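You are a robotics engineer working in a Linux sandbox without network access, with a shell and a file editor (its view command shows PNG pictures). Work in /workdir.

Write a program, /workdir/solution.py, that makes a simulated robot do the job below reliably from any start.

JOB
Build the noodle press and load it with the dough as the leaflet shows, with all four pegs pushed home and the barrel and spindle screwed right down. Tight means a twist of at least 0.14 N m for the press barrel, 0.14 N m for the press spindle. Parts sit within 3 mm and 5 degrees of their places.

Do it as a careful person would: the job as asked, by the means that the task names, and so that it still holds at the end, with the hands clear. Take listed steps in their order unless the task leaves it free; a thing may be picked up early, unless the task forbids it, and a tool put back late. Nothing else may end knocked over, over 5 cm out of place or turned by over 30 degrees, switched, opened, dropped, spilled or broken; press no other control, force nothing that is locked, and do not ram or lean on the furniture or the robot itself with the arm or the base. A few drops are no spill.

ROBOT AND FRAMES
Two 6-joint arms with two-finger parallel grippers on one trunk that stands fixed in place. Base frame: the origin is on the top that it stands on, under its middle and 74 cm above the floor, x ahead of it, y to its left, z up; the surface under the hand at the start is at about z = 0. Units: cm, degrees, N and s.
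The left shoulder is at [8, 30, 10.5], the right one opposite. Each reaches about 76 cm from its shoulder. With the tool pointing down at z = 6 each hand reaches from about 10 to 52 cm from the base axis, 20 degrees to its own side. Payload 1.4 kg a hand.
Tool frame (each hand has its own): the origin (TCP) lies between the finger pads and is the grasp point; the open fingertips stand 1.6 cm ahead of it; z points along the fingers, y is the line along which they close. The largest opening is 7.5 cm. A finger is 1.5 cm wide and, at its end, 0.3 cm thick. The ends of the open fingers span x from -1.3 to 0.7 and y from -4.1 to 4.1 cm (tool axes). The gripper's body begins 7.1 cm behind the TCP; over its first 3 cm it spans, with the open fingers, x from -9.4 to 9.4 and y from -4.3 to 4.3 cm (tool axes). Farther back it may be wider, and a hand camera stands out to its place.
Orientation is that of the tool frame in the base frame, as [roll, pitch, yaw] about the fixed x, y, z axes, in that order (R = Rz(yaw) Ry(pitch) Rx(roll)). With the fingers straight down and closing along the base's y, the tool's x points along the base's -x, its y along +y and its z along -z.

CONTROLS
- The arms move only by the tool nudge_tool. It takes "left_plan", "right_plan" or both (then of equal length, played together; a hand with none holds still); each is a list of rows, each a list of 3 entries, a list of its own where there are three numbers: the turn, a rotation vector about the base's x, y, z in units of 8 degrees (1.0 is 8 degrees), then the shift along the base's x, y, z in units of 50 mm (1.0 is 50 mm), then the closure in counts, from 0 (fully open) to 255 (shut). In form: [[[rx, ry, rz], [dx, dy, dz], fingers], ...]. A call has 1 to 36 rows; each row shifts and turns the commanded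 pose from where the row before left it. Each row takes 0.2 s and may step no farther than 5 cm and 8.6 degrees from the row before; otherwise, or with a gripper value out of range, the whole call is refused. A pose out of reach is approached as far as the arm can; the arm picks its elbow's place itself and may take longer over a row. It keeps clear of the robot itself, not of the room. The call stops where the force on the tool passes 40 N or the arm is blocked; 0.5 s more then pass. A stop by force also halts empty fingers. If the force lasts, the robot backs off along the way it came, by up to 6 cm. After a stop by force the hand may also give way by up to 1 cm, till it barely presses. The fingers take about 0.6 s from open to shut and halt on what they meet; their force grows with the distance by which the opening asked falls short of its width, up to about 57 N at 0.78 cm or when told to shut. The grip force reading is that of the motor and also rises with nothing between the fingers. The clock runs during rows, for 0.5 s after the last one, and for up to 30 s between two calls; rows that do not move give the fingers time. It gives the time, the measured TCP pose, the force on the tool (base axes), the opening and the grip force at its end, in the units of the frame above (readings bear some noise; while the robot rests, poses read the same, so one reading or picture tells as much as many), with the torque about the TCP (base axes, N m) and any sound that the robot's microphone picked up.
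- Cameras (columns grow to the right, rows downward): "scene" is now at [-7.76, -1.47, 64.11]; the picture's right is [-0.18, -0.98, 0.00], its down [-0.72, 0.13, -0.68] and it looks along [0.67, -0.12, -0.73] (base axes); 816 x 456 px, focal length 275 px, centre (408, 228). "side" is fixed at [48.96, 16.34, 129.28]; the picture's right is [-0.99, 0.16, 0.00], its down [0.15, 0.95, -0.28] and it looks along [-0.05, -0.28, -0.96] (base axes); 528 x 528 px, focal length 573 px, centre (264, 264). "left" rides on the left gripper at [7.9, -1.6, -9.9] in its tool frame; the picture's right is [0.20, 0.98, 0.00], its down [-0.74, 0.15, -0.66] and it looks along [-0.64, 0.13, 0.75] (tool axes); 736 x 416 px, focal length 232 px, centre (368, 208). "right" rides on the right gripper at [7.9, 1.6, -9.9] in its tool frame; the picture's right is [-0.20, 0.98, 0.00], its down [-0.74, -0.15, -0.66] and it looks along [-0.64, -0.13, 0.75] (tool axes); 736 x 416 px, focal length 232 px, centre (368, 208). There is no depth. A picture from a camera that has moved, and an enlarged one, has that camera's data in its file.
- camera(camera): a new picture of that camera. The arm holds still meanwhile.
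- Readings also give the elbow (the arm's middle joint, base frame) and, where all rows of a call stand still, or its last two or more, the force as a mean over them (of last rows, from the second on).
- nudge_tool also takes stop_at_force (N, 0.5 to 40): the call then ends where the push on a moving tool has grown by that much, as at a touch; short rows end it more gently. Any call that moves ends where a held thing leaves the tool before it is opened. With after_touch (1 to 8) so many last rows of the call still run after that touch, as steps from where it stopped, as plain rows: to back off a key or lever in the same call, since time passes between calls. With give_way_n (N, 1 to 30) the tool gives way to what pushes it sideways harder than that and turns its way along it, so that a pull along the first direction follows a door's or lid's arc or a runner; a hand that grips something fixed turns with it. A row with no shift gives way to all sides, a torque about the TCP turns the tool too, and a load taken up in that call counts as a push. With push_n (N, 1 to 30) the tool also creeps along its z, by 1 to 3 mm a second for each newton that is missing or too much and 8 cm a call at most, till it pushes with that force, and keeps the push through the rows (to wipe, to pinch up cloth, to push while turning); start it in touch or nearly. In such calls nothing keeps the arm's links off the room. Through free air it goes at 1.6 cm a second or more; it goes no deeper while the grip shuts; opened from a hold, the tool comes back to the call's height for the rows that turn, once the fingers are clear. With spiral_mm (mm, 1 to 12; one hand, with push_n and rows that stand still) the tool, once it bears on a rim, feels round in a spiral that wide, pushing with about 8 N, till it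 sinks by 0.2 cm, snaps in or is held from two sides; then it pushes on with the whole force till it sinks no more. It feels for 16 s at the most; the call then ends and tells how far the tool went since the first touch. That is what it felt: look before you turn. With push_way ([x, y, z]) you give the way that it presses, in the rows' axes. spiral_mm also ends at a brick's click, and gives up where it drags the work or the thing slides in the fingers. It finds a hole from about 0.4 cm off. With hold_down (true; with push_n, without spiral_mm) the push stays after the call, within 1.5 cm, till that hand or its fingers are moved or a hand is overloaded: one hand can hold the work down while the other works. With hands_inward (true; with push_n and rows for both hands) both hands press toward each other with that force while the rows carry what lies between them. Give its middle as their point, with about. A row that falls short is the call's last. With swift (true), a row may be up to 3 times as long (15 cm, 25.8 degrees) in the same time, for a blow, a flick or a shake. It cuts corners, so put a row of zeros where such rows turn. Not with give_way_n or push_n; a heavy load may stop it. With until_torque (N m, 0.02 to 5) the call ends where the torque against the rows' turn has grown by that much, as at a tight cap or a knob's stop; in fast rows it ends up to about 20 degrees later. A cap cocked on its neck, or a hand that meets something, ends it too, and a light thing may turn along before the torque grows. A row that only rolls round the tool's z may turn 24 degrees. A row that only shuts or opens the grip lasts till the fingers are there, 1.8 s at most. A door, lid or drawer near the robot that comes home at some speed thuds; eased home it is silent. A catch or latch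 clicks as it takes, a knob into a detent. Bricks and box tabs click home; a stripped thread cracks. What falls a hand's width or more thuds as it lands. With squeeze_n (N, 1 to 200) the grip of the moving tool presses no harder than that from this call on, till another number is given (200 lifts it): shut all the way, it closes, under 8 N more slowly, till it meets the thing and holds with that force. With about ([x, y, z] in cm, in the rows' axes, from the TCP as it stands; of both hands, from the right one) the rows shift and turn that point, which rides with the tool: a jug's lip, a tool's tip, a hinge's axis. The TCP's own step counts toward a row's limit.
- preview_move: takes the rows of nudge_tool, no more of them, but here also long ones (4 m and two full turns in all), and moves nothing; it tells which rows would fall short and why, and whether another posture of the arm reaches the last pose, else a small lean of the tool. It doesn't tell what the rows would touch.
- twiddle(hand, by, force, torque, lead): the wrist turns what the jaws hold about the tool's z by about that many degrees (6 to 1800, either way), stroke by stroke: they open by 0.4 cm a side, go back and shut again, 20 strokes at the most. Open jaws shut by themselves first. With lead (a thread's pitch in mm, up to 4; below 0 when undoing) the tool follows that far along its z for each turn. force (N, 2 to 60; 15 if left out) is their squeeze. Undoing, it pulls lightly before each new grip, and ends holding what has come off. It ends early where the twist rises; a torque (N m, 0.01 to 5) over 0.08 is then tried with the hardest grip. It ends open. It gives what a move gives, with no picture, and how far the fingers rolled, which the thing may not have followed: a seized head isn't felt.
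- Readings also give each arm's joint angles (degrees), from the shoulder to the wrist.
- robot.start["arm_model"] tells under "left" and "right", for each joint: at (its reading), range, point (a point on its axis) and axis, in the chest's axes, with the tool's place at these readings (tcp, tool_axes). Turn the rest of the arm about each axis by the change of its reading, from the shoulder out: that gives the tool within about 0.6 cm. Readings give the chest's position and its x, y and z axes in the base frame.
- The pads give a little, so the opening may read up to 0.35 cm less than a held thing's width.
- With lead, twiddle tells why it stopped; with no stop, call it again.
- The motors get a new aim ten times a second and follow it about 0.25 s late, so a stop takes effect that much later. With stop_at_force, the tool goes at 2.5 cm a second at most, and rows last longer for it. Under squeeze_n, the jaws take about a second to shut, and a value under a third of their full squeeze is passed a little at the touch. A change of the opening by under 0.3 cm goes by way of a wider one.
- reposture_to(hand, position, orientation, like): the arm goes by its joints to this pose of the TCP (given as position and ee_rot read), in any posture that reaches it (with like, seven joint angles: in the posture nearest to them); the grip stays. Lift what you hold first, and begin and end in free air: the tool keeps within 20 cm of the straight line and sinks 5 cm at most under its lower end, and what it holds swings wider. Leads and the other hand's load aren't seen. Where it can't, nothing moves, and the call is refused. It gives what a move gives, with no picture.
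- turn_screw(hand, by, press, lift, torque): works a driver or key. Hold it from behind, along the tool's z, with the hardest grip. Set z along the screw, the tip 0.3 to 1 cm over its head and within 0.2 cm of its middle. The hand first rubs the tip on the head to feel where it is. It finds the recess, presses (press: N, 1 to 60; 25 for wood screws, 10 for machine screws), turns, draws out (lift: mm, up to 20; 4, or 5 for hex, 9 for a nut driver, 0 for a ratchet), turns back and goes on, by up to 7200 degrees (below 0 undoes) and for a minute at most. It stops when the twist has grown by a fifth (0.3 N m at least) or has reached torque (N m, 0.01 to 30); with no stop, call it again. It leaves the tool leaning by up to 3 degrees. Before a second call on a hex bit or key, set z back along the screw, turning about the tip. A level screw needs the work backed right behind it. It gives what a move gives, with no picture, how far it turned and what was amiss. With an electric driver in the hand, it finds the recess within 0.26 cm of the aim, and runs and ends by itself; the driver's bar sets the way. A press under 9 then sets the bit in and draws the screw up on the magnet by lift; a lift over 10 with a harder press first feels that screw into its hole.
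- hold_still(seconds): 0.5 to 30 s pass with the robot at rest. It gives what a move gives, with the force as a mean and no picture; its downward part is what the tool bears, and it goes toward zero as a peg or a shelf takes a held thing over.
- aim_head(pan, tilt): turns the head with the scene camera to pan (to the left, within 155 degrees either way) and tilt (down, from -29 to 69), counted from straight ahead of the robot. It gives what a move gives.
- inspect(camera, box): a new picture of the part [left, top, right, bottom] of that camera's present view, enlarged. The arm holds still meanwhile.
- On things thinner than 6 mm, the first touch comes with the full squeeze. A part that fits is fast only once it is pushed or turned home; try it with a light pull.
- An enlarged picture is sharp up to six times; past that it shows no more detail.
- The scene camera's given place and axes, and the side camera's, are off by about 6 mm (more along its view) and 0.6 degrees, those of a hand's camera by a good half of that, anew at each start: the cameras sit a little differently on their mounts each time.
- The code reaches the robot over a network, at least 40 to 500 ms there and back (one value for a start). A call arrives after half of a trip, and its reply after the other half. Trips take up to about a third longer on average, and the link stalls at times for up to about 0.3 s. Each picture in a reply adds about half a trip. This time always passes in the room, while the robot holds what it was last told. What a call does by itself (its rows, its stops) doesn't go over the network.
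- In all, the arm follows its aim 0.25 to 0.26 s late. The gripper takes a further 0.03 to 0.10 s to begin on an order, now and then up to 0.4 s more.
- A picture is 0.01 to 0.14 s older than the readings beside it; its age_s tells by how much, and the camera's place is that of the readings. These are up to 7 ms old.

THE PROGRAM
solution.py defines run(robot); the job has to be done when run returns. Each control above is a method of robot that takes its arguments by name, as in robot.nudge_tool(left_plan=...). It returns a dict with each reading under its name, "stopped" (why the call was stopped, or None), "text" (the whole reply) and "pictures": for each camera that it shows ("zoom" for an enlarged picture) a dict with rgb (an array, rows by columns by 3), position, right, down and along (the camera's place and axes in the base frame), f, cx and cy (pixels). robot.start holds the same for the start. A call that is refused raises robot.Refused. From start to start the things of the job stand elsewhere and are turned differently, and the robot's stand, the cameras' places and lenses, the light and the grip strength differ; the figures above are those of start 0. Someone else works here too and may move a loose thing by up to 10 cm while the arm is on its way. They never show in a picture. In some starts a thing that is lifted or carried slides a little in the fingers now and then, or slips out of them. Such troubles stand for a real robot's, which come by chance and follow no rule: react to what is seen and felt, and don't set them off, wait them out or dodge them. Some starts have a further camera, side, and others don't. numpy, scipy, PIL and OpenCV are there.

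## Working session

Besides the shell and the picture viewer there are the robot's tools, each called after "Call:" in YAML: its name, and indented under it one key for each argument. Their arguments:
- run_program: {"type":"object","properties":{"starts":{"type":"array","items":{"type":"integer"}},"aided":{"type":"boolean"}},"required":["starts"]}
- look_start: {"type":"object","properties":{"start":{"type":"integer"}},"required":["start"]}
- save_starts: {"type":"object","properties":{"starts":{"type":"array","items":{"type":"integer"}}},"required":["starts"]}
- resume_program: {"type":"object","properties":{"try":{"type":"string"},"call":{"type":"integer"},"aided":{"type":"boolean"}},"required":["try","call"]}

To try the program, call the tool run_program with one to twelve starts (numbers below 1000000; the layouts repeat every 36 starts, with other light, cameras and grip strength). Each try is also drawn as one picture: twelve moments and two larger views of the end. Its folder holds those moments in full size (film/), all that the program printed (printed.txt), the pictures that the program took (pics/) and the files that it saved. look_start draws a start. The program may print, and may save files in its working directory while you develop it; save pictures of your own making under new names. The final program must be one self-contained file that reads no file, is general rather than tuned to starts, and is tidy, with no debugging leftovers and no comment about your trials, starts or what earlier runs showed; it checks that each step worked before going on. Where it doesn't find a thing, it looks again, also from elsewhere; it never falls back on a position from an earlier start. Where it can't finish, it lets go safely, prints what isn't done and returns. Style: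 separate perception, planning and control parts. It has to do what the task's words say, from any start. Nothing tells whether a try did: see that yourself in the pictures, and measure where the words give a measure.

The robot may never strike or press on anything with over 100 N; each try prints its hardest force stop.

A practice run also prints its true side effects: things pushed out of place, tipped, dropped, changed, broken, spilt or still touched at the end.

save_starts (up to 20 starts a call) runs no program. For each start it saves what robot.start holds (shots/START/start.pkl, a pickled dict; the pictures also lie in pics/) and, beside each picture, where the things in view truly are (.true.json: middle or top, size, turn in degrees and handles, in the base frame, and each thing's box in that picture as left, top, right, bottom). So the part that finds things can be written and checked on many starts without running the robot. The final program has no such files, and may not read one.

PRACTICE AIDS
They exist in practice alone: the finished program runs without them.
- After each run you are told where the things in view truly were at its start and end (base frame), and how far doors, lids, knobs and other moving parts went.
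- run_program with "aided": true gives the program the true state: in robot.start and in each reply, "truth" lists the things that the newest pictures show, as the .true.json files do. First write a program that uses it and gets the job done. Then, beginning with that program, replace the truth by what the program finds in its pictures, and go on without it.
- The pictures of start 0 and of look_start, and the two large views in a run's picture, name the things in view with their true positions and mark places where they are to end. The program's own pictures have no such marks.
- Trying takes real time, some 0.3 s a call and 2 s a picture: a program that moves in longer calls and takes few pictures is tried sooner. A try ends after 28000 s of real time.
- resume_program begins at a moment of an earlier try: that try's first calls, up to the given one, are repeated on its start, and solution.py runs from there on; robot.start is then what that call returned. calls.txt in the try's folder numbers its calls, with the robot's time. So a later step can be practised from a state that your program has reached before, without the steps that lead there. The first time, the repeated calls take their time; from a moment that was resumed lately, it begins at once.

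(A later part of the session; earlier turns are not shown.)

```bash
cd /workdir; cat src/25_parts.py; cat dev/harness.py
```

```text
# ======================================================================
# Models: the parts of the press, where they go, and what else is on the table
# ======================================================================

# With a blind grip the hand camera can't see the part go into its seat.
Grip = namedtuple('Grip', 'pose width cost blind', defaults=[False])


def hand_at(point, heading, tilt, pad=(0.1, 0.9)):
    """The tool, leaning toward heading by tilt and closing level, with this spot (x, z) of its pads at point."""
    return shift(point) @ rot_z(heading) @ rot_y(180 - tilt) @ shift(-pad[0], 0, -pad[1])


def lowest_tip(T):
    return apply(T, [(x, 0, z) for x, z, _ in (FINGER_FRONT[0], FINGER_BACK[0])])[:, 2].min()


def tips_at(x, floor, heading, tilt):
    """Like hand_at, above the point (x, 0), with the fingertips reaching down to floor."""
    T = hand_at((x, 0, 0), heading, tilt)
    return shift(0, 0, floor - lowest_tip(T)) @ T


def hand_over(point, floor, heading, tilt, pad):
    """Like hand_at, but no deeper than a floor lets the fingertips come."""
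    T = hand_at(point, heading, tilt, pad)
    return shift(0, 0, max(floor + 0.22 - lowest_tip(T), 0)) @ T


LEANS = (-28, -18, 0, 20, 36, 46)      # how far the tool can lean when its fingertips are at the table

# A spot at which a part that has fallen over can be taken, and the axis along which the fingers shut there;
# a round spot has none.
Handle = namedtuple('Handle', 'point axis width')


class Kind:
    """A sort of thing. period is its symmetry about z in degrees, 0 if it is round.

    It is gripped with the force squeeze, under which a soft thing gets narrower by up to give.
    The spare grips only serve to move it from an awkward place; falls are the turns in which it may come to lie."""

    def __init__(self, name, shape, colour, period, grips=(), spare=(), falls=(), handles=(),
                 weight=0.0, squeeze=200.0, give=0.0):
        self.name, self.shape, self.colour, self.period = name, shape, colour, period
        self.weight, self.squeeze, self.give = weight, squeeze, give
        self.grips, self.spare, self.handles = list(grips), list(spare), handles
        self.turns = rot_z(np.arange(0, 360, period or 15))
        self.rests = [ORIGIN] + [self.laid(turn) for turn in falls]
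        corners = shape.vertices()
        self.skin = shape.skin(max(0.9, np.ptp(corners, axis=0).max() / 14))
        self.core = shape.core(30)
        self.bulk = length(np.ptp(corners, axis=0))
        foot = np.ptp(corners[corners[:, 2] < 0.1, :2], axis=0).min() / 2
        self.steady = 0.85 * np.arctan2(foot, self.core[:, 2].mean()) / RAD      # from this tilt it rights itself

    def laid(self, turn):
        """The thing turned so, with its lowest point on a surface and its middle over the origin."""
        middle = apply(turn, self.shape.middle())
        return shift(-middle[0], -middle[1], -apply(turn, self.shape.vertices())[:, 2].min()) @ turn

    def rescue_grips(self, T):
        """Grips from above on the thing as it lies at T."""
        corners, skin, grips = apply(T, self.shape.vertices()), apply(T, self.skin)[None], []
        floor = corners[:, 2].min()
        for handle in self.handles:
            across = unit(np.cross(T[:3, 2], UP) + 1e-6 * T[:3, 1]) if handle.axis is None else T[:3, :3] @ handle.axis
            point, slope = apply(T, handle.point), abs(across[2])
            deep, shallow = [(0.5, (-0.2, 0.2))], [(0.9, (0.1, 0.9))]
            pads = deep * int(point[2] - floor > 1.3 and slope < 0.55) + shallow * int(slope * handle.width < 0.7)
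            width = min(handle.width, np.ptp(corners[:, :2] @ unit(across[:2])))
            hand = pads and hand_shape(width + 0.5)
            for (cost, pad), side, lean in itertools.product(pads, (-90, 90), LEANS):
                tool = hand_over(point, floor, azimuth(across) + side, lean, pad)
                if Obstacles([(hand, tool)]).gap(skin)[0] > 0:
                    grips.append(Grip(inverse(T) @ tool, width, cost))
        return grips

    def falls_to(self, T):
        """The tilt at which the thing comes to rest when it is let go at T, and how far it tips on the way."""
        rests = self.rests[:1] if tilt_of(T) < self.steady else self.rests[1:] or [rot_y(180)]
        cosine, tilt = max((np.max((rest @ self.turns)[:, 2, :3] @ T[2, :3]), tilt_of(rest)) for rest in rests)
        return tilt, np.arccos(min(cosine, 1)) / RAD

    def hanging(self, grip):
        """Cost and pose of the ways to let the thing go from a grip just over a surface, the best first."""
        poses = [(0.0, ORIGIN)] + [(abs(swing) / 40, self.laid(rot_y(180 - lean) @ rot_x(swing) @ inverse(grip.pose)))
                                   for lean in LEANS + (-58, -48, -38, 10, 54, 62) for swing in (0, -38, 38)]
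        options = []
        for cost, T in poses:
            spare = spare_height(T @ grip.pose, grip.width + 1.8)
            drop = 0.2 - spare if spare < 0 else 0
            if drop < 1.4:
                cost += np.dot(self.falls_to(T), (1 / 8, 1 / 15)) + 2 * drop
                options.append((cost, shift(drop * UP) @ T if drop else T))
        return sorted(options, key=lambda option: option[0])

    def righting_grips(self, T):
        """The rescue grips in which the thing can be laid down more nearly upright than it is at T."""
        return [grip for grip in self.rescue_grips(T)
                if any(self.falls_to(rest)[0] < self.falls_to(T)[0] - 30 for _, rest in self.hanging(grip)[:1])]


X, Y, Z = np.eye(3)
POST_X = 8.0
BASE_TOP, TENON = 2.7, 2.0
BED_Z, BEAM_Z, POST_TOP = 8.8, 21.4, 26.0
BED_TOP, BEAM_TOP = BED_Z + 1.7, BEAM_Z + 2.0
COLLAR_TOP = BED_Z + 2.57
DIE_Z = COLLAR_TOP - 0.54
DOUGH_Z = DIE_Z + 1.5
PLUNGER_Z = DOUGH_Z + 2.8
BARREL_TOP = BED_TOP + 6.2


def board(half_width, height, slot):
    shape = Shape(0.5).loft([(0, 11.5, half_width), (height, 11.5, half_width)])
    for side in (-1, 1):
        shape.loop(rectangle(0.86, slot, height, side * POST_X), 1.6)
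    shape.spacing = 0.3
    return shape


def make_base():
    shape = board(5.5, BASE_TOP, 1.56).lathe([(3.5, BASE_TOP, 0.2), (3.5, 3.2, 0.25)])
    grips = [Grip(tips_at(0, BASE_TOP + 0.05, heading, tilt), 7.0, (tilt / 25) ** 2)
             for heading in range(0, 360, 15) for tilt in (0, 10, 20, 30, 40)]
    return Kind('base', shape, 'red wood', 180, grips, weight=6.7)


def make_post():
    shape = Shape(0.4).loft([(0, 0.5, 1.2), (0.4, 0.8, 1.5), (TENON, 0.8, 1.5), (TENON, 0.8, 2.79), (8.1, 0.8, 2.79),
                             (8.1, 0.8, 1.8), (20.2, 0.8, 1.8), (20.7, 0.8, 1.5), (20.7, 0.8, 1.2), (24.8, 0.8, 1.2),
                             (25.3, 0.5, 0.9)])
    for x, z in itertools.product((-0.8, 0.8), (9.86, 22.68)):
        shape.loop([(x, -0.54, z), (x, 0.54, z), (x, 0.54, z + 1.1), (x, -0.54, z + 1.1)], 1.6)
    grips = [Grip(hand_at((0, y, z), 90, tilt, (0, 0.2)), 1.6, abs(tilt - 62) / 30)
             for y, z, tilt in ((-1.8, 7.0, 60), (-1.8, 6.3, 60), (-1.7, 6.8, 65), (-1.5, 6.6, 70))]
    spare = [Grip(hand_at((0, 0, z), 90, tilt, (0, -0.3)), 1.6, 1.0)
             for z, tilt in ((16, 50), (12.5, 62), (12.5, 75), (12.5, 90), (16, 90))]
    spare += [Grip(hand_at((0, 0, 12.5), 0, tilt, (0.2, 1.1)), 3.6, 1.5 + abs(tilt - 75) / 60)
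              for tilt in (55, 70, 90, 110)]
    return Kind('post', shape, 'pale wood', 180, grips, spare, [rot_y(90)], [Handle((0, 0, z), Y, 3.6) for z in (11, 16)],
                weight=1.0)


def make_bowl():
    shape = Shape(0.35).lathe([(2.95, 0, 1), (4.73, 2.24, 0.15), (5.0, 4.4, 1.6)])
    wall = shift(4.8, 0, 3.6) @ rot_y(7) @ shift(0, 0, -3.6)
    grips = [Grip(wall @ tips_at(0, 2.8, heading, tilt), 0.45, abs(tilt) / 40)
             for heading in (-90, 90) for tilt in (0, 15, 30, 42)]
    return Kind('bowl', shape, 'steel', 0, grips, weight=0.8, squeeze=30)


def make_bed():
    shape = board(2.8, 1.7, 1.88).lathe([(1.95, 1.7, 0.8), (1.95, 2.57, 1.5)])
    shape.ring(1.6, 2.57, 1.5)
    grips = [Grip(tips_at(0, 1.78, heading, tilt), 3.9, abs(heading - 90) / 90)
             for heading in range(0, 180, 15) for tilt in (0, 20, 35, 41, 47)]
    return Kind('bed', shape, 'red wood', 180, grips, weight=2.2)


def make_beam():
    shape = board(2.1, 2.0, 1.27)
    shape.ring(1.4, 2.0, 1.5)
    shape.ring(0.75, 2.0, 1.5)
    grips = [Grip(tips_at(x, 0.35, 0, tilt), 4.2, abs(x) / 3, True)
             for x in (0, -2.5) for tilt in (-15, 0, 20, 35, 41, 46)]
    grips += [Grip(tips_at(0, 0.7, 0, 50), 4.2, 0.5, True)]
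    return Kind('beam', shape, 'red wood', 180, grips, [], [rot_x(90)], [Handle((0, 0, 1), Z, 2.0)], weight=1.9)


def make_peg():
    shape = Shape(0.2).loft([(0.03, 0.77, 0.77), (1.77, 0.77, 0.77)], shift(-1.6, 0, 0), 0.25)
    shape.loft([(-0.83, 0.46, 0.47), (1.7, 0.46, 0.47), (2.4, 0.26, 0.26)], shift(0, 0, 0.46) @ rot_y(90), 0.25)
    grips = [Grip(tips_at(-1.7, 0.3, 0, tilt), 1.55, 0) for tilt in (-15, 0, 20, 35, 43, 47)]
    grips += [Grip(tips_at(-1.6, 0.3, 180, tilt), 1.55, 0.3) for tilt in (-15, 0, 20, 35)]
    grips += [Grip(tips_at(-1.6, 1.02, heading, tilt), 1.55, 0.6) for heading in (-90, 90) for tilt in (32, 40, 47)]
    spare = [Grip(tips_at(-1.6, 0.3, heading, -28), 1.55, 0.2) for heading in (0, 180)]
    spare += [Grip(tips_at(-1.6, 1.02, heading, tilt), 1.55, 0.6) for heading in (-90, 90) for tilt in (-20, 0, 16)]
    spare += [Grip(tips_at(x, 0.2, heading, tilt), 0.93, 0.7)
              for x in (0.4, 1.3) for heading in (0, 180) for tilt in (-20, 0, 20)]
    falls = [rot_y(nose) @ rot_x(roll) for roll, nose in ((90, 4), (-90, 4), (180, 0), (180, 18), (0, -90))]
    handles = [Handle((0, 0, 0.55), X, 4.77), Handle((0.6, 0, 0.46), Y, 0.93), Handle((-1.6, 0, 0.9), Y, 1.55),
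               Handle((-1.6, 0, 0.9), Z, 1.75)]
    return Kind('peg', shape, 'dark wood', 360, grips, spare, falls, handles, weight=0.1)


# The open hand round a peg's head and its post, above the shaft; the hand shuts to push the peg home.
PINCHES = [Grip(tips_at(-1.4, 1.25, heading, tilt), 5.7, abs(tilt - 75) / 40)
           for heading in (-90, 90) for tilt in (45, 55, 65, 75, 86)]


def make_die():
    shape = Shape(0.2).lathe([(1.38, 0, 0.4), (1.57, 0.2, 0.4), (1.57, 0.54, 0), (1.95, 0.54, 1), (1.95, 1.35, 0.4),
                              (1.8, 1.5, 0.6)])
    grips = [Grip(tips_at(0, 0.75, 0, tilt), 3.9, abs(tilt - 15) / 40) for tilt in (0, 15, 30, 42)]
    return Kind('die', shape, 'brass', 0, grips, [], [rot_y(180)], [Handle((0, 0, 0.9), None, 3.9)], weight=1.0, squeeze=30)


def make_barrel():
    shape = Shape(0.25).lathe([(2.4, 0, 1), (2.4, 6.2, 1)])
    shape.ring(2.15, 6.2, 1.5)
    grips = [Grip(tips_at(0, 3.4, 0, tilt), 4.8, abs(tilt - 35) / 40) for tilt in (0, 20, 35, 45, 55)]
    return Kind('barrel', shape, 'brass', 0, grips, [], [rot_y(90)],
                [Handle((0, 0, 3.6), None, 4.8), Handle((0, 0, 3.1), Z, 6.2)], weight=2.4, squeeze=30)


def make_dough():
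    shape = Shape(0.2).lathe([(1.49, 0, 0.3), (1.8, 0.3, 0.6), (1.8, 2.5, 0.6), (1.49, 2.8, 0.6)])
    grips = [Grip(tips_at(0, 1.3, 0, tilt), 3.6, abs(tilt - 25) / 40) for tilt in (0, 20, 32, 45)]
    return Kind('dough', shape, 'white', 0, grips, [], [rot_y(90)],
                [Handle((0, 0, 1.6), None, 3.6), Handle((0, 0, 1.4), Z, 2.8)], weight=0.3, squeeze=1, give=0.5)


def make_plunger():
    shape = Shape(0.2).lathe([(1.72, 0, 0.3), (1.9, 0.18, 0.6), (1.9, 1.4, 1), (1.0, 1.4, 0.4), (1.0, 4.6, 0.4),
                              (0.8, 4.8, 0.4)])
    grips = [Grip(tips_at(0, 2.6, 0, tilt), 2.0, abs(tilt - 25) / 40) for tilt in (0, 20, 32, 45, 55)]
    return Kind('plunger', shape, 'pale wood', 0, grips, [], [rot_y(105)],
                [Handle((0, 0, 3.3), None, 2.0), Handle((0, 0, 0.9), None, 3.8)], weight=0.2, squeeze=25)


SPINDLE_BAR = Shape(0.12).lathe([(0.4, 1.45, 0.4), (0.4, 3.0, 1)], shift(0, 0, 6.6) @ rot_y(90))
SPINDLE_BAR = SPINDLE_BAR.joined(SPINDLE_BAR, rot_z(180))


def make_spindle():
    shape = Shape(0.25).lathe([(0.65, 0, 1), (0.65, 5.5, 0), (1.5, 5.5, 1), (1.5, 7.5, 0.5), (1.3, 7.7, 0.6)])
    shape = shape.joined(SPINDLE_BAR, ORIGIN)
    grips = [Grip(tips_at(0, 5.6, heading, tilt), 3.0, abs(heading) / 40)
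             for heading in (-20, 0, 20) for tilt in (0, 20, 38, 46, 54)]
    grips += [Grip(hand_at((0, 0, 6.6), 90, tilt, (-0.1, 0.6)), 6.0, 2) for tilt in (40, 48, 56, 64, 72)]
    handles = [Handle((0, 0, 6.6), X, 6.0)] + [Handle((0, 0, z), None, 1.3) for z in (2.5, 4.0)]
    falls = [rot_x(tilt) @ rot_z(roll) for tilt, roll in ((81, -25), (81, 0), (81, 25), (90, -22), (90, 22))]
    return Kind('spindle', shape, 'brass', 180, grips, [], falls, handles, weight=2.0)


TRAY_FLOOR, TRAY_RIM = 0.5, 1.3
RACK = shift([(-4.5, 11, 0.6), (4.5, 11, 0.6)])      # where the posts stand in the frame tray's block
SOCKET = np.array([7.5, 11, TRAY_FLOOR])             # where the spindle may stand in the other tray's block


def make_tray(name):
    """A tray with its block; the leaflet stands behind the one for the fittings."""
    shape = Shape(1.0)
    for side in (-1, 1):
        shape.block((12.3 * side, -16.7, 0), (12.72 * side, 16.7, TRAY_RIM - 0.1))
        shape.block((-12.7, 16.3 * side, 0), (12.7, 16.72 * side, TRAY_RIM - 0.1))
        for x, y, z in ((12.88, 16.87, TRAY_RIM), (12.75, 16.78, 0.05)):
            shape.line((x * side, -15, z), (x * side, 15, z), 1.5)
            shape.line((-11, y * side, z), (11, y * side, z), 1.5)
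    shape.spacing = 0.6
    if name == 'frame tray':
        shape.loft([(TRAY_FLOOR, 8, 3), (2.6, 8, 3)], shift(0, 11, 0), 0.5)
    else:
        shape.loft([(TRAY_FLOOR, 2.2, 2.2), (3.1, 2.2, 2.2)], shift(*SOCKET[:2], 0), 0.5)
    kind = Kind(name, shape, 'tray wood', 360)
    kind.core = np.array([(x, y, TRAY_FLOOR) for x in np.linspace(-11, 11, 6) for y in np.linspace(-15, 15, 7)])
    return kind


BASE, POST, BOWL, BED, BEAM, PEG = make_base(), make_post(), make_bowl(), make_bed(), make_beam(), make_peg()
DIE, BARREL, DOUGH, PLUNGER, SPINDLE = make_die(), make_barrel(), make_dough(), make_plunger(), make_spindle()
FRAME_TRAY, FITTINGS_TRAY = make_tray('frame tray'), make_tray('fittings tray')
KIT = {BASE: 1, BED: 1, BEAM: 1, POST: 2, BOWL: 1, BARREL: 1, DIE: 1, SPINDLE: 1, DOUGH: 1, PLUNGER: 1, PEG: 4}


TURNING_GRIPS = {BARREL: [Grip(tips_at(0, 3.6, 0, tilt), 4.8, tilt / 100) for tilt in (10, 20, 30, 40, 50)],
                 SPINDLE: [Grip(hand_at((0, 0, 6.6), 0, tilt, (-0.35, 0.25)), 6.0, tilt / 100)
                           for tilt in (42, 48, 55, 62)]}
PITCH = 0.25


class Seat:
    """A part's place in the base's frame.

    The part comes from the direction entry, meets the press when it is travel cm away,
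    and stays in the hand till it is drop cm away; it may stop short of that by slack."""

    def __init__(self, name, kind, pose, entry, travel, drop, slack):
        self.name, self.kind, self.pose = name, kind, pose
        self.entry, self.travel, self.drop, self.slack = entry, travel, drop, slack

    def offset(self, distance):
        """The shift from the seat of a part that is so far away; a peg comes down onto the board that it slides on."""
        rise = 0.05 + 0.55 * max(distance - self.travel - 0.3, 0) if self.kind is PEG else 0
        return distance * self.entry + rise * UP

    def distance(self, T):
        return (T[:3, 3] - self.pose[:3, 3]) @ self.entry

    def holds(self, T):
        """Whether a part at T sits as it should when it is let go."""
        aside = length(T[:3, 3] - self.pose[:3, 3] - self.distance(T) * self.entry)
        if self.kind is PEG:
            return self.distance(T) < 2.6 and aside < 0.55 and distance_between(T, self.pose)[1] < 14
        if self.kind in TURNING_GRIPS:
            return self.distance(T) < self.drop + 0.4 and aside < 0.6 and tilt_of(T) < 6
        return self.distance(T) < 0.25 and aside < 0.45 and tilt_of(T) < 4.5


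def seat_from_above(name, kind, x, z, meets, drop=0.0, slack=0.35):
    return Seat(name, kind, shift(x, 0, z), UP, meets - z, drop, slack)


def peg_seat(name, side, z, drop):
    pose = shift(side * POST_X, 0, z) @ rot_z(90 + 90 * side)
    return Seat(name, PEG, pose, np.array([side, 0.0, 0.0]), 3.2, drop, 2.45 - drop)


LEAFLET_ORDER = [
    seat_from_above('first post', POST, -POST_X, BASE_TOP - TENON, BASE_TOP),
    seat_from_above('second post', POST, POST_X, BASE_TOP - TENON, BASE_TOP),
    seat_from_above('bowl', BOWL, 0, BASE_TOP, BASE_TOP + 0.5),
    seat_from_above('bed', BED, 0, BED_Z, POST_TOP),
    peg_seat('first lower peg', -1, BED_TOP, 1.8),
    peg_seat('second lower peg', 1, BED_TOP, 1.8),
    seat_from_above('die', DIE, 0, DIE_Z, COLLAR_TOP, slack=0.46),
    seat_from_above('barrel', BARREL, 0, BED_TOP, DOUGH_Z, 0.55),
    seat_from_above('dough', DOUGH, 0, DOUGH_Z, BARREL_TOP, BARREL_TOP - DOUGH_Z - 0.95),
    seat_from_above('plunger', PLUNGER, 0, PLUNGER_Z, BARREL_TOP),
    seat_from_above('beam', BEAM, 0, BEAM_Z, POST_TOP),
    peg_seat('first upper peg', -1, BEAM_TOP, 1.6),
    peg_seat('second upper peg', 1, BEAM_TOP, 1.6),
    seat_from_above('spindle', SPINDLE, 0, PLUNGER_Z + 5.2, BEAM_TOP, 0.9)]


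# ---- dev harness ----
import pickle as _pk, time as _tm, os as _os, traceback as _tb, builtins as _bi
np.set_printoptions(precision=2,suppress=True,linewidth=220)
cv2.setNumThreads(1)
_LOG=open('log.txt','w'); _T0=_tm.time(); _ST=dict(calls=0,time=0,last=None,pic=0)
def log(*a): _LOG.write('#%d t%.0f '%(_ST['calls'],_ST['time'])+' '.join(('%.2f'%x if isinstance(x,(float,np.floating)) else str(x)) for x in a)+'\n'); _LOG.flush()
def ps(T): return '(%.2f %.2f %.2f y%.1f t%.1f)'%(*T[:3,3],yaw_of(T),tilt_of(T))
def dv(A,B): s=step_between(A,B); return '[%.2f %.2f %.2f | %.1f %.1f %.1f]'%(*s[3:],*(s[:3]/RAD))
class Rob:
    def __init__(s,r): s.r=r; s.start=r.start; s.Refused=r.Refused; _ST['last']=r.start; _ST['time']=r.start['time']
    def __getattr__(s,n):
        def f(**k):
            out=getattr(s.r,n)(**k); _ST['calls']+=1
            if 'time' in out: _ST['time']=out['time']
            if 'left_position' in out: _ST['last']=out
            if out.get('truth'): _ST['truth']=out['truth']
            if out.get('stopped'): log('STOPPED',out['stopped'])
            snd=[l for l in out.get('text','').split('\n') if 'sound' in l.lower() or 'hear' in l.lower()]
            snd+=[l for l in out.get('text','').split('\n') if l and not l.startswith(('left_','right_','time','chest','head','left joints allow','right joints allow','{'))]
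            snd=[l for l in snd if not (out.get('stopped') and l.startswith(out['stopped'][:20]))]
            if snd and n=='nudge_tool': log('TEXT',snd)
            return out
        return f
def wrapm(cls,name,after=None,before=None):
    f=getattr(cls,name)
    def g(self,*a,**k):
        if before: before(self,*a,**k)
        t=_tm.process_time(); r=f(self,*a,**k)
        if after: after(self,r,_tm.process_time()-t,*a,**k)
        return r
    setattr(cls,name,g)
def _fl(self,r,dt,postures,pace=1.0,free=True,**k):
    L=_ST['last']; log('   mv',self.side[0],'free' if free else 'CONT',ps(self.tool),'miss',dv(self.model.tool(self.aim),self.tool),'F',L[self.side+'_wrist_force'],'M',L[self.side+'_wrist_torque'],'op %.2f'%self.opening,k or '')
wrapm(Arm,'follow',_fl)
wrapm(Arm,'shut',lambda s,r,dt,*a: log('   shut',s.side,a,s.opening,_ST['last'][s.side+'_finger_force']))
_FITS=[]; _fit0=fit
def fit(sights,*a,**k):
    r=_fit0(sights,*a,**k); _FITS.extend(s for s in sights if s.view.size[0]<1000); del _FITS[:-120]; return r
def overlay(name,views):
    ims=[]
    for v in views:
        im=v.rgb.copy(); last={}
        for s in _FITS:
            if s.view.rgb is v.rgb and hasattr(s,'points'): last[(id(s.shape),)+tuple(np.round(s.pose.T[:2,3]/3))]=s
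        for s in last.values():
            if len(s.points):
                for p,w in zip(s.view.project(apply(s.pose.T,s.points)),s.support): cv2.circle(im,(int(p[0]*16),int(p[1]*16)),8,(0,255,0) if w>.5 else (255,0,255),-1,cv2.LINE_AA,4)
        ims.append(im)
    cv2.imwrite(name+'.jpg',np.concatenate(ims,1)[...,::-1],[cv2.IMWRITE_JPEG_QUALITY,92])
def _lb(self,arm,thing=None,*a,**k): _ST['b']=(arm.tool,thing.T if thing else None,arm.held.T if arm.held else None); _ST['q']=[]
def _la(self,r,dt,arm,thing=None,*a,**k):
    b=_ST['b']; n='k%04d'%_ST['calls']
    log('  LOOK',n,arm.side,r,'q',' '.join(_ST['q']),'tool',dv(b[0],arm.tool),(thing.kind.name+dv(b[1],thing.T)) if thing else '',('held '+dv(b[2],arm.held.T)) if arm.held and b[2] is not None else '','cpu %.1f'%dt)
    overlay(n,self.views)
wrapm(Eyes,'look',_la,_lb)
wrapm(Eyes,'look_from_head',lambda s,r,dt,arm,f:(_ST['q'].append('HEAD %s'%[round(x.quality(),2) for x in _FITS[-2:]]),_la(s,r,dt,arm)),lambda s,arm,f:_lb(s,arm))
for _n in ('measure_held','place_camera','measure'):
    wrapm(Eyes,_n,(lambda n: lambda s,r,dt,*a,**k: _ST.setdefault('q',[]).append('%s=%.2f'%(n[-4:],r[0] if isinstance(r,tuple) else r)))(_n))
wrapm(Eyes,'identify',lambda s,r,dt,t,v,q: log('  IDENTIFY',t.kind.name,q,'->',r,ps(t.T),'cpu %.1f'%dt))
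wrapm(Eyes,'calibrate_fingers',lambda s,r,dt,arm: log('  fingers',arm.side,r,dv(ArmModel(arm.side).mount,arm.model.mount)))
wrapm(Finder,'find',lambda s,r,dt,*a,**k: log('  FOUND',[(t.kind.name,ps(t.T)) for t in r] if len(r)<6 else len(r),'cpu %.1f'%dt))
def _mv(s,m,dt,*a): m.arm and log(' PLAN',m.arm.side,m.part.kind.name,ps(m.part.T),'cost %.1f'%m.cost,'grip',([g.pose is m.take.grip.pose for g in m.part.kind.grips+m.part.kind.spare]+[True]).index(True),'w%.1f'%m.take.grip.width,'tool tilt %.0f head %.0f'%(180-tilt_of(m.take.tool),azimuth(-m.take.tool[:3,0]+m.take.tool[:3,2])),'put',ps(m.put) if m.put is not None else None,'cpu %.1f'%dt)
wrapm(Planner,'next_move',_mv); wrapm(Planner,'move_off_site',_mv)
wrapm(Planner,'choose_site',lambda s,r,dt: log(' SITE',ps(s.site),'cpu %.1f'%dt))
wrapm(Room,'route',lambda s,r,dt,*a,**k: log('   route',len(r),'cpu %.1f'%dt) if len(r)>2 else None)
_KINDS={k.name:k for k in list(KIT)+[FRAME_TRAY,FITTINGS_TRAY]}
def dump(job,name):
    th=lambda t:(t.kind.name,t.T)
    d=dict(things=[th(t) for t in job.world.things],site=job.planner.site,scene=job.eyes.scene.T if job.eyes.scene else None,calls=_ST['calls'],seated=[(s.name,T) for s,T in job.world.seated.items()],left=len(job.steps_left),
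      arms=[dict({k:v for k,v in vars(a).items() if isinstance(v,(np.ndarray,int,float,bool))},model={k:v for k,v in vars(a.model).items() if k!='linkage'},held=th(a.held) if a.held else None,grip=tuple(a.grip) if a.grip else None) for a in job.arms])
    _pk.dump({n:(v.rgb.shape,v.f,v.centre) for n,v in job.eyes.lenses.items()},open('lenses.pkl','wb'))
    _pk.dump(d,open('st_%s.pkl'%name,'wb')); log('STATE',name,'real %.0f'%(_tm.time()-_T0),'rss',__import__('resource').getrusage(0).ru_maxrss//1024)
def load(job,path):
    d=_pk.load(open(path,'rb')); mk=lambda t:Thing(_KINDS[t[0]],t[1])
    job.world.things[:]=[mk(t) for t in d['things']]; job.planner.site=d['site']; job.eyes.scene=Estimate(d['scene']); _ST['calls']=d['calls']
    job.steps_left=LEAFLET_ORDER[14-d.get('left',14-len(d['seated'])):]
    for n,T in d['seated']: job.world.set_seat([s for s in LEAFLET_ORDER if s.name==n][0],T)
    S0=_pk.load(open(_os.path.dirname(path)+'/lenses.pkl','rb')) if _os.path.exists(_os.path.dirname(path)+'/lenses.pkl') else {}
    for n,(sh,f,c) in S0.items(): job.eyes.lenses[n]=View(dict(rgb=np.zeros(sh,np.uint8),f=f,cx=c[0]+.5,cy=c[1]+.5),job.eyes.scene)
    for a,x in zip(job.arms,d['arms']):
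        vars(a.model).update(x.pop('model')); h=x.pop('held'); g=x.pop('grip'); vars(a).update(x); a.held=mk(h) if h else None; a.grip=Grip(*g) if g else None; pass
def resume(job):
    "finds the saved state whose arm postures are those of robot.start"
    import glob
    if job.robot.start['time']<1: return None
    start=_os.getcwd().split('_start')[-1].split('_')[0]; best=[]
    for f in glob.glob('/workdir/runs/*_start%s*/st_*.pkl'%start):
        d=_pk.load(open(f,'rb')); best.append((round(sum(np.abs(a.q-x['q']).max() for a,x in zip(job.arms,d['arms'])),1),f))
    e,f=min(best); load(job,f); log('RESUMED',f,e); return f.split('st_')[-1][:-4]
Job.report=staticmethod(lambda e: log('MISHAP',type(e).__name__,e,' < '.join(f.name for f in _tb.extract_tb(e.__traceback__)[::-1] if f.name!='g')))
wrapm(Finder,'review',lambda s,r,dt: log('  REVIEW missing',[k.name for k in s.world.missing()],'cpu %.1f'%dt) or cv2.imwrite('v%04d.jpg'%_ST['calls'],s.view.rgb[...,::-1]))
wrapm(Arm,'shake_loose',lambda s,r,dt: log('   mv shake',dv(s.model.tool(s.aim),s.tool),'off %.2f'%s.off(s.model.tool(s.aim))))
def _se(s,r,dt,arm,seat,place,*a): n='k%04d'%_ST['calls']; log('  CHECK',n,seat.name,'q',' '.join(_ST.get('q',[])[-3:]),*((dv(place,r),ps(r),seat.holds(r)) if r is not None else ('NONE',))); overlay(n,s.views)
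wrapm(Eyes,'look_at_seat',_se)
wrapm(Eyes,'dough_in_barrel',lambda s,r,dt: (log('  CHECK k%04d dough'%_ST['calls'],r),overlay('k%04d'%_ST['calls'],s.views)))
wrapm(Eyes,'hand_views',lambda s,r,dt,*a: setattr(s,'views',r))
wrapm(Eyes,'head_view',lambda s,r,dt,*a: setattr(s,'views',[r]))
wrapm(Builder,'stroke',lambda s,r,dt,sc,sq: log('STROKE',sc.seat.name,'sq',sq,'h',sc.height(),'head',sc.heading()-sc.last,'twist',r,ps(s.press.T)))
wrapm(Builder,'push_in',lambda s,r,dt,f: log(' PUSHED',f.seat.name,r,'dist',f.distance()))
wrapm(Builder,'lower_dough',lambda s,r,dt,f: log(' PUSHED',f.seat.name,r,'dist',f.distance()))
wrapm(Builder,'wiggle',lambda s,r,dt,f,d: log(' WIGGLE',f.seat.name,d,'dist',f.distance()))
wrapm(Planner,'move_along',lambda s,m,dt,way: log(' PLAN base',m.arm.side,'cost',m.cost,len(m.put),'of',len(way),'tilt %.0f'%(180-tilt_of(m.take.tool)),ps(way[0]),ps(way[-1]),'cpu %.1f'%dt))
wrapm(Finder,'looks_like',lambda s,r,dt,t,si: _ST.setdefault('q',[]).append('col=%.2f'%r) if si.shape is None else None)
```

```bash
cd /workdir; tail -45 solution.py; cat dev/sub.py; ls runs | tail -14; cat runs/044*/log.txt | tail -30
```

```text
import cv2, numpy as np
def run(robot):
    w=robot.camera(camera='scene')['pictures']['scene']
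    p=np.array([38.0,-10.0,17.5])-w['position']; z=p@w['along']; u=w['cx']+w['f']*(p@w['right'])/z; v=w['cy']+w['f']*(p@w['down'])/z
    box=[int(u-68),int(v-38),int(u+68),int(v+38)]
    ims=[]
    for i in range(10):
        r=robot.nudge_tool(right_plan=[[[0,0,0],[0,0,-0.05 if i else 0],255],[[0,0,0],[0,0,0],255]])
        a=robot.inspect(camera='scene',box=box); b=robot.inspect(camera='right',box=[300,90,440,220])
        t=[x for x in b.get('truth',[]) if 'dough' in x['name'] or 'barrel' in x['name']]
        print(i,r['right_position'],r['right_opening'],r['right_finger_force'],r['right_wrist_force'],r['stopped'],[(x['name'][-5:],x.get('centre') or x.get('middle')) for x in t])
        A=a['pictures']['zoom']['rgb']; B=b['pictures']['zoom']['rgb']
        ims.append(np.concatenate([cv2.resize(A[:,200:616],(365,400)),cv2.resize(B,(int(400*B.shape[1]/B.shape[0]),400))],1))
    cv2.imwrite('seq.jpg',np.concatenate([np.concatenate(ims[2:6]),np.concatenate(ims[6:])],1)[...,::-1])
def sub(f,a,b,n=1):
    import glob
    f=glob.glob('/workdir/src/%s*.py'%f)[0] if f[0].isdigit() else '/workdir/'+f
    s=open(f).read(); assert a in s,(f,a[:80]); open(f,'w').write(s.replace(a,b,n))
def cut(f,a,b,new):
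    "replaces from marker a up to (not including) marker b; b None = end of file"
    import glob
    f=glob.glob('/workdir/src/%s*.py'%f)[0] if f[0].isdigit() else '/workdir/'+f
    s=open(f).read(); i=s.index(a); j=s.index(b,i+1) if b else len(s); open(f,'w').write(s[:i]+new+s[j:])
040_start25
041_start21
042_start7
043_start0
043_start1
043_start10
043_start13
043_start17
043_start2
043_start24
043_start4
043_start7
043_start8
044_start17cat: 'runs/044*/log.txt': No such file or directory
```

```bash
cd /workdir; cat src/30_fit.py | sed -n 150,281p
```

```text
        rise = np.linalg.norm(values[:, 4:] + values[:, 3:-1] - values[:, 1:-3] - values[:, :-4], axis=2) / 2
        left, mid, right = rise[:, :-2], rise[:, 1:-1], rise[:, 2:]
        peaks = np.where((mid >= left) & (mid > right), mid, 0)
        fine = 0.5 * (left - right) / np.minimum(left - 2 * mid + right, -1e-3)
        best = np.argsort(-peaks, axis=1)[:, :3]
        found = np.take_along_axis(peaks, best, 1)
        self.offsets = np.take_along_axis(offsets[3:-3] + np.clip(fine, -0.5, 0.5) * step, best, 1)
        self.strengths = (found / (found + self.CONTRAST)) ** 2

    def equations(self, sigma):
        """Residuals, their weights, and their gradients with respect to the world points."""
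        view = self.view
        world = apply(self.pose.T, self.points)
        local = view.local(world)
        residuals = np.sum((view.project(world) - self.pixels) * self.normals, 1)[:, None] - self.offsets
        likely = self.strengths * np.exp(-0.5 * (residuals / sigma) ** 2)
        share = likely / (likely.sum(1, keepdims=True) + 0.08)
        self.support = share.sum(1)
        residual = (share * residuals).sum(1) / np.maximum(self.support, 1e-9)
        slope = np.c_[self.normals, -np.sum(self.normals * local[:, :2], 1) / local[:, 2]] * view.f / local[:, 2:]
        return world, residual, self.weights * self.support, slope @ view.camera.T[:3, :3].T

    def quality(self):
        """The share of the outline and of the marked edges that the picture bears out."""
        if self.weights.sum() < 6:
            return 0.0
        return float(self.weights @ self.support / self.weights.sum())

    def scale(self):
        return self.view.pixels_per_cm(apply(self.pose.T, self.shape.vertices().mean(0)))


def fit(sights, reaches=(0.4, 0.2, 0.1), priors=None):
    """Moves the unknown poses of things and cameras till the models lie on the pictures' edges.

    Each estimate ends with its new covariance. priors maps an estimate to the pose that it
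    is expected at, if that is not where it begins."""
    unknown = []
    for sight in sights:
        for estimate in (sight.pose, sight.view.camera):
            if estimate.cov is not None and estimate not in unknown:
                unknown.append(estimate)
    slot = {estimate: slice(6 * k, 6 * k + 6) for k, estimate in enumerate(unknown)}
    expected = {estimate: (priors or {}).get(estimate, estimate.T).copy() for estimate in unknown}
    stiffness = {estimate: np.linalg.inv(estimate.cov) for estimate in unknown}
    size = 6 * len(unknown)
    H = None
    for stage, reach in enumerate(reaches):
        seen = [sight for sight in sights if sight.trace()]
        pixels = [max(reach * sight.scale(), 2.4 + 1.2 * (len(reaches) - 1 - stage)) for sight in seen]
        for sight, span in zip(seen, pixels):
            sight.search(span)
        for share in (0.6, 0.45, 0.35, 0.3):
            H, g = np.zeros((size, size)), np.zeros(size)
            for estimate in unknown:
                H[slot[estimate], slot[estimate]] = stiffness[estimate]
                g[slot[estimate]] = stiffness[estimate] @ step_between(expected[estimate], estimate.T)
            for sight, span in zip(seen, pixels):
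                world, residual, weight, slope = sight.equations(share * span)
                J = np.zeros((len(world), size))
                for estimate, sign in ((sight.pose, 1), (sight.view.camera, -1)):
                    if estimate in slot:
                        J[:, slot[estimate]] = sign * np.c_[np.cross(world - estimate.T[:3, 3], slope), slope]
                weight = weight / (0.9 ** 2 + (0.04 * sight.scale()) ** 2)
                H += J.T @ (J * weight[:, None])
                g += J.T @ (weight * residual)
            if size:
                step = -np.linalg.solve(H, g)
                for estimate in unknown:
                    estimate.T = moved(estimate.T, step[slot[estimate]])
    if size:
        cov = np.linalg.inv(H)
        for estimate in unknown:
            estimate.cov = cov[slot[estimate], slot[estimate]]
    return [sight.quality() for sight in sights]


def align(sights, estimate, count=1200):
    """Searches all that its covariance allows for the pose of a camera or thing that lays the sights on edges."""
    sights = [sight for sight in sights if sight.trace()]
    if not sights:
        return
    view, random = sights[0].view, np.random.default_rng(0)
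    points = np.concatenate([apply(sight.pose.T, sight.points) for sight in sights])
    tangents, weights = (np.concatenate([getattr(sight, name) for sight in sights]) for name in ('along', 'weights'))
    chosen = random.permutation(len(points))[:350]
    points, tangents, weights = points[chosen], tangents[chosen], weights[chosen]
    root = np.linalg.cholesky(estimate.cov)

    def pixels(draws):
        motions = moved(estimate.T, draws @ root.T) @ inverse(estimate.T)
        return view.project(apply(inverse(motions) if estimate is view.camera else motions, points))

    draws = np.r_[np.zeros((1, 6)), 1.2 * random.normal(size=(count, 6))]
    scatter = np.median(np.linalg.norm(pixels(draws[:50]) - view.project(points), axis=-1))
    for width in (0.45, 0.3, 0.2, 0.12, 0.07):
        edges = view.edge_map(np.clip(0.3 * width * scatter, 1.5, 8))
        score = edges.at(pixels(draws), tangents) @ weights / (weights.sum() + 10) - 0.002 * np.sum(draws ** 2, 1)
        best = draws[np.argsort(-score)[:count // 30]]
        draws = np.r_[best, np.repeat(best, 12, 0) + width * random.normal(size=(12 * len(best), 6))]
    estimate.T = moved(estimate.T, root @ best[0])


def find_bar(sights, spindle):
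    """Turns the spindle about its axis to where the views show its bar, and fits it there."""
    turns, scores = np.arange(-90, 90, 6), []
    for pose in map(Estimate, spindle.T @ rot_z(turns)):
        bars = [Sight(sight.view, SPINDLE_BAR, pose, [*sight.others, (sight.shape, pose)]) for sight in sights]
        fit(bars, (0.18,))
        scores.append(sum(bar.weights @ (bar.support - 0.4) for bar in bars))
    spindle.T = spindle.T @ rot_z(turns[np.argmax(scores + 3 * (np.abs(turns) < 15))])
    axis = np.r_[spindle.T[:3, 2], 0, 0, 0]
    spindle.cov = spread(0.05, 0.03) + np.outer(axis, axis) * (5 * RAD) ** 2
    quality = fit(sights, (0.18, 0.09))[-1]
    spindle.cov = None
    return quality


def locate(sights, estimate, doubts, reaches, good=0.74):
    """Fits one thing to its sights; while that fits badly, wider doubts are searched. Gives the quality."""
    start, results = estimate.T, []
    for stage, doubt in enumerate(doubts):
        estimate.T, estimate.cov = start, doubt
        if stage:
            align(sights[-1:], estimate, 400)
        results.append((fit(sights, reaches, {estimate: start})[-1] - 0.02 * stage, estimate.T))
        if results[-1][0] > good:
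            break
    quality, estimate.T = max(results, key=lambda result: result[0])
    estimate.cov = None
    fit(sights, reaches[-1:])
    return quality
```

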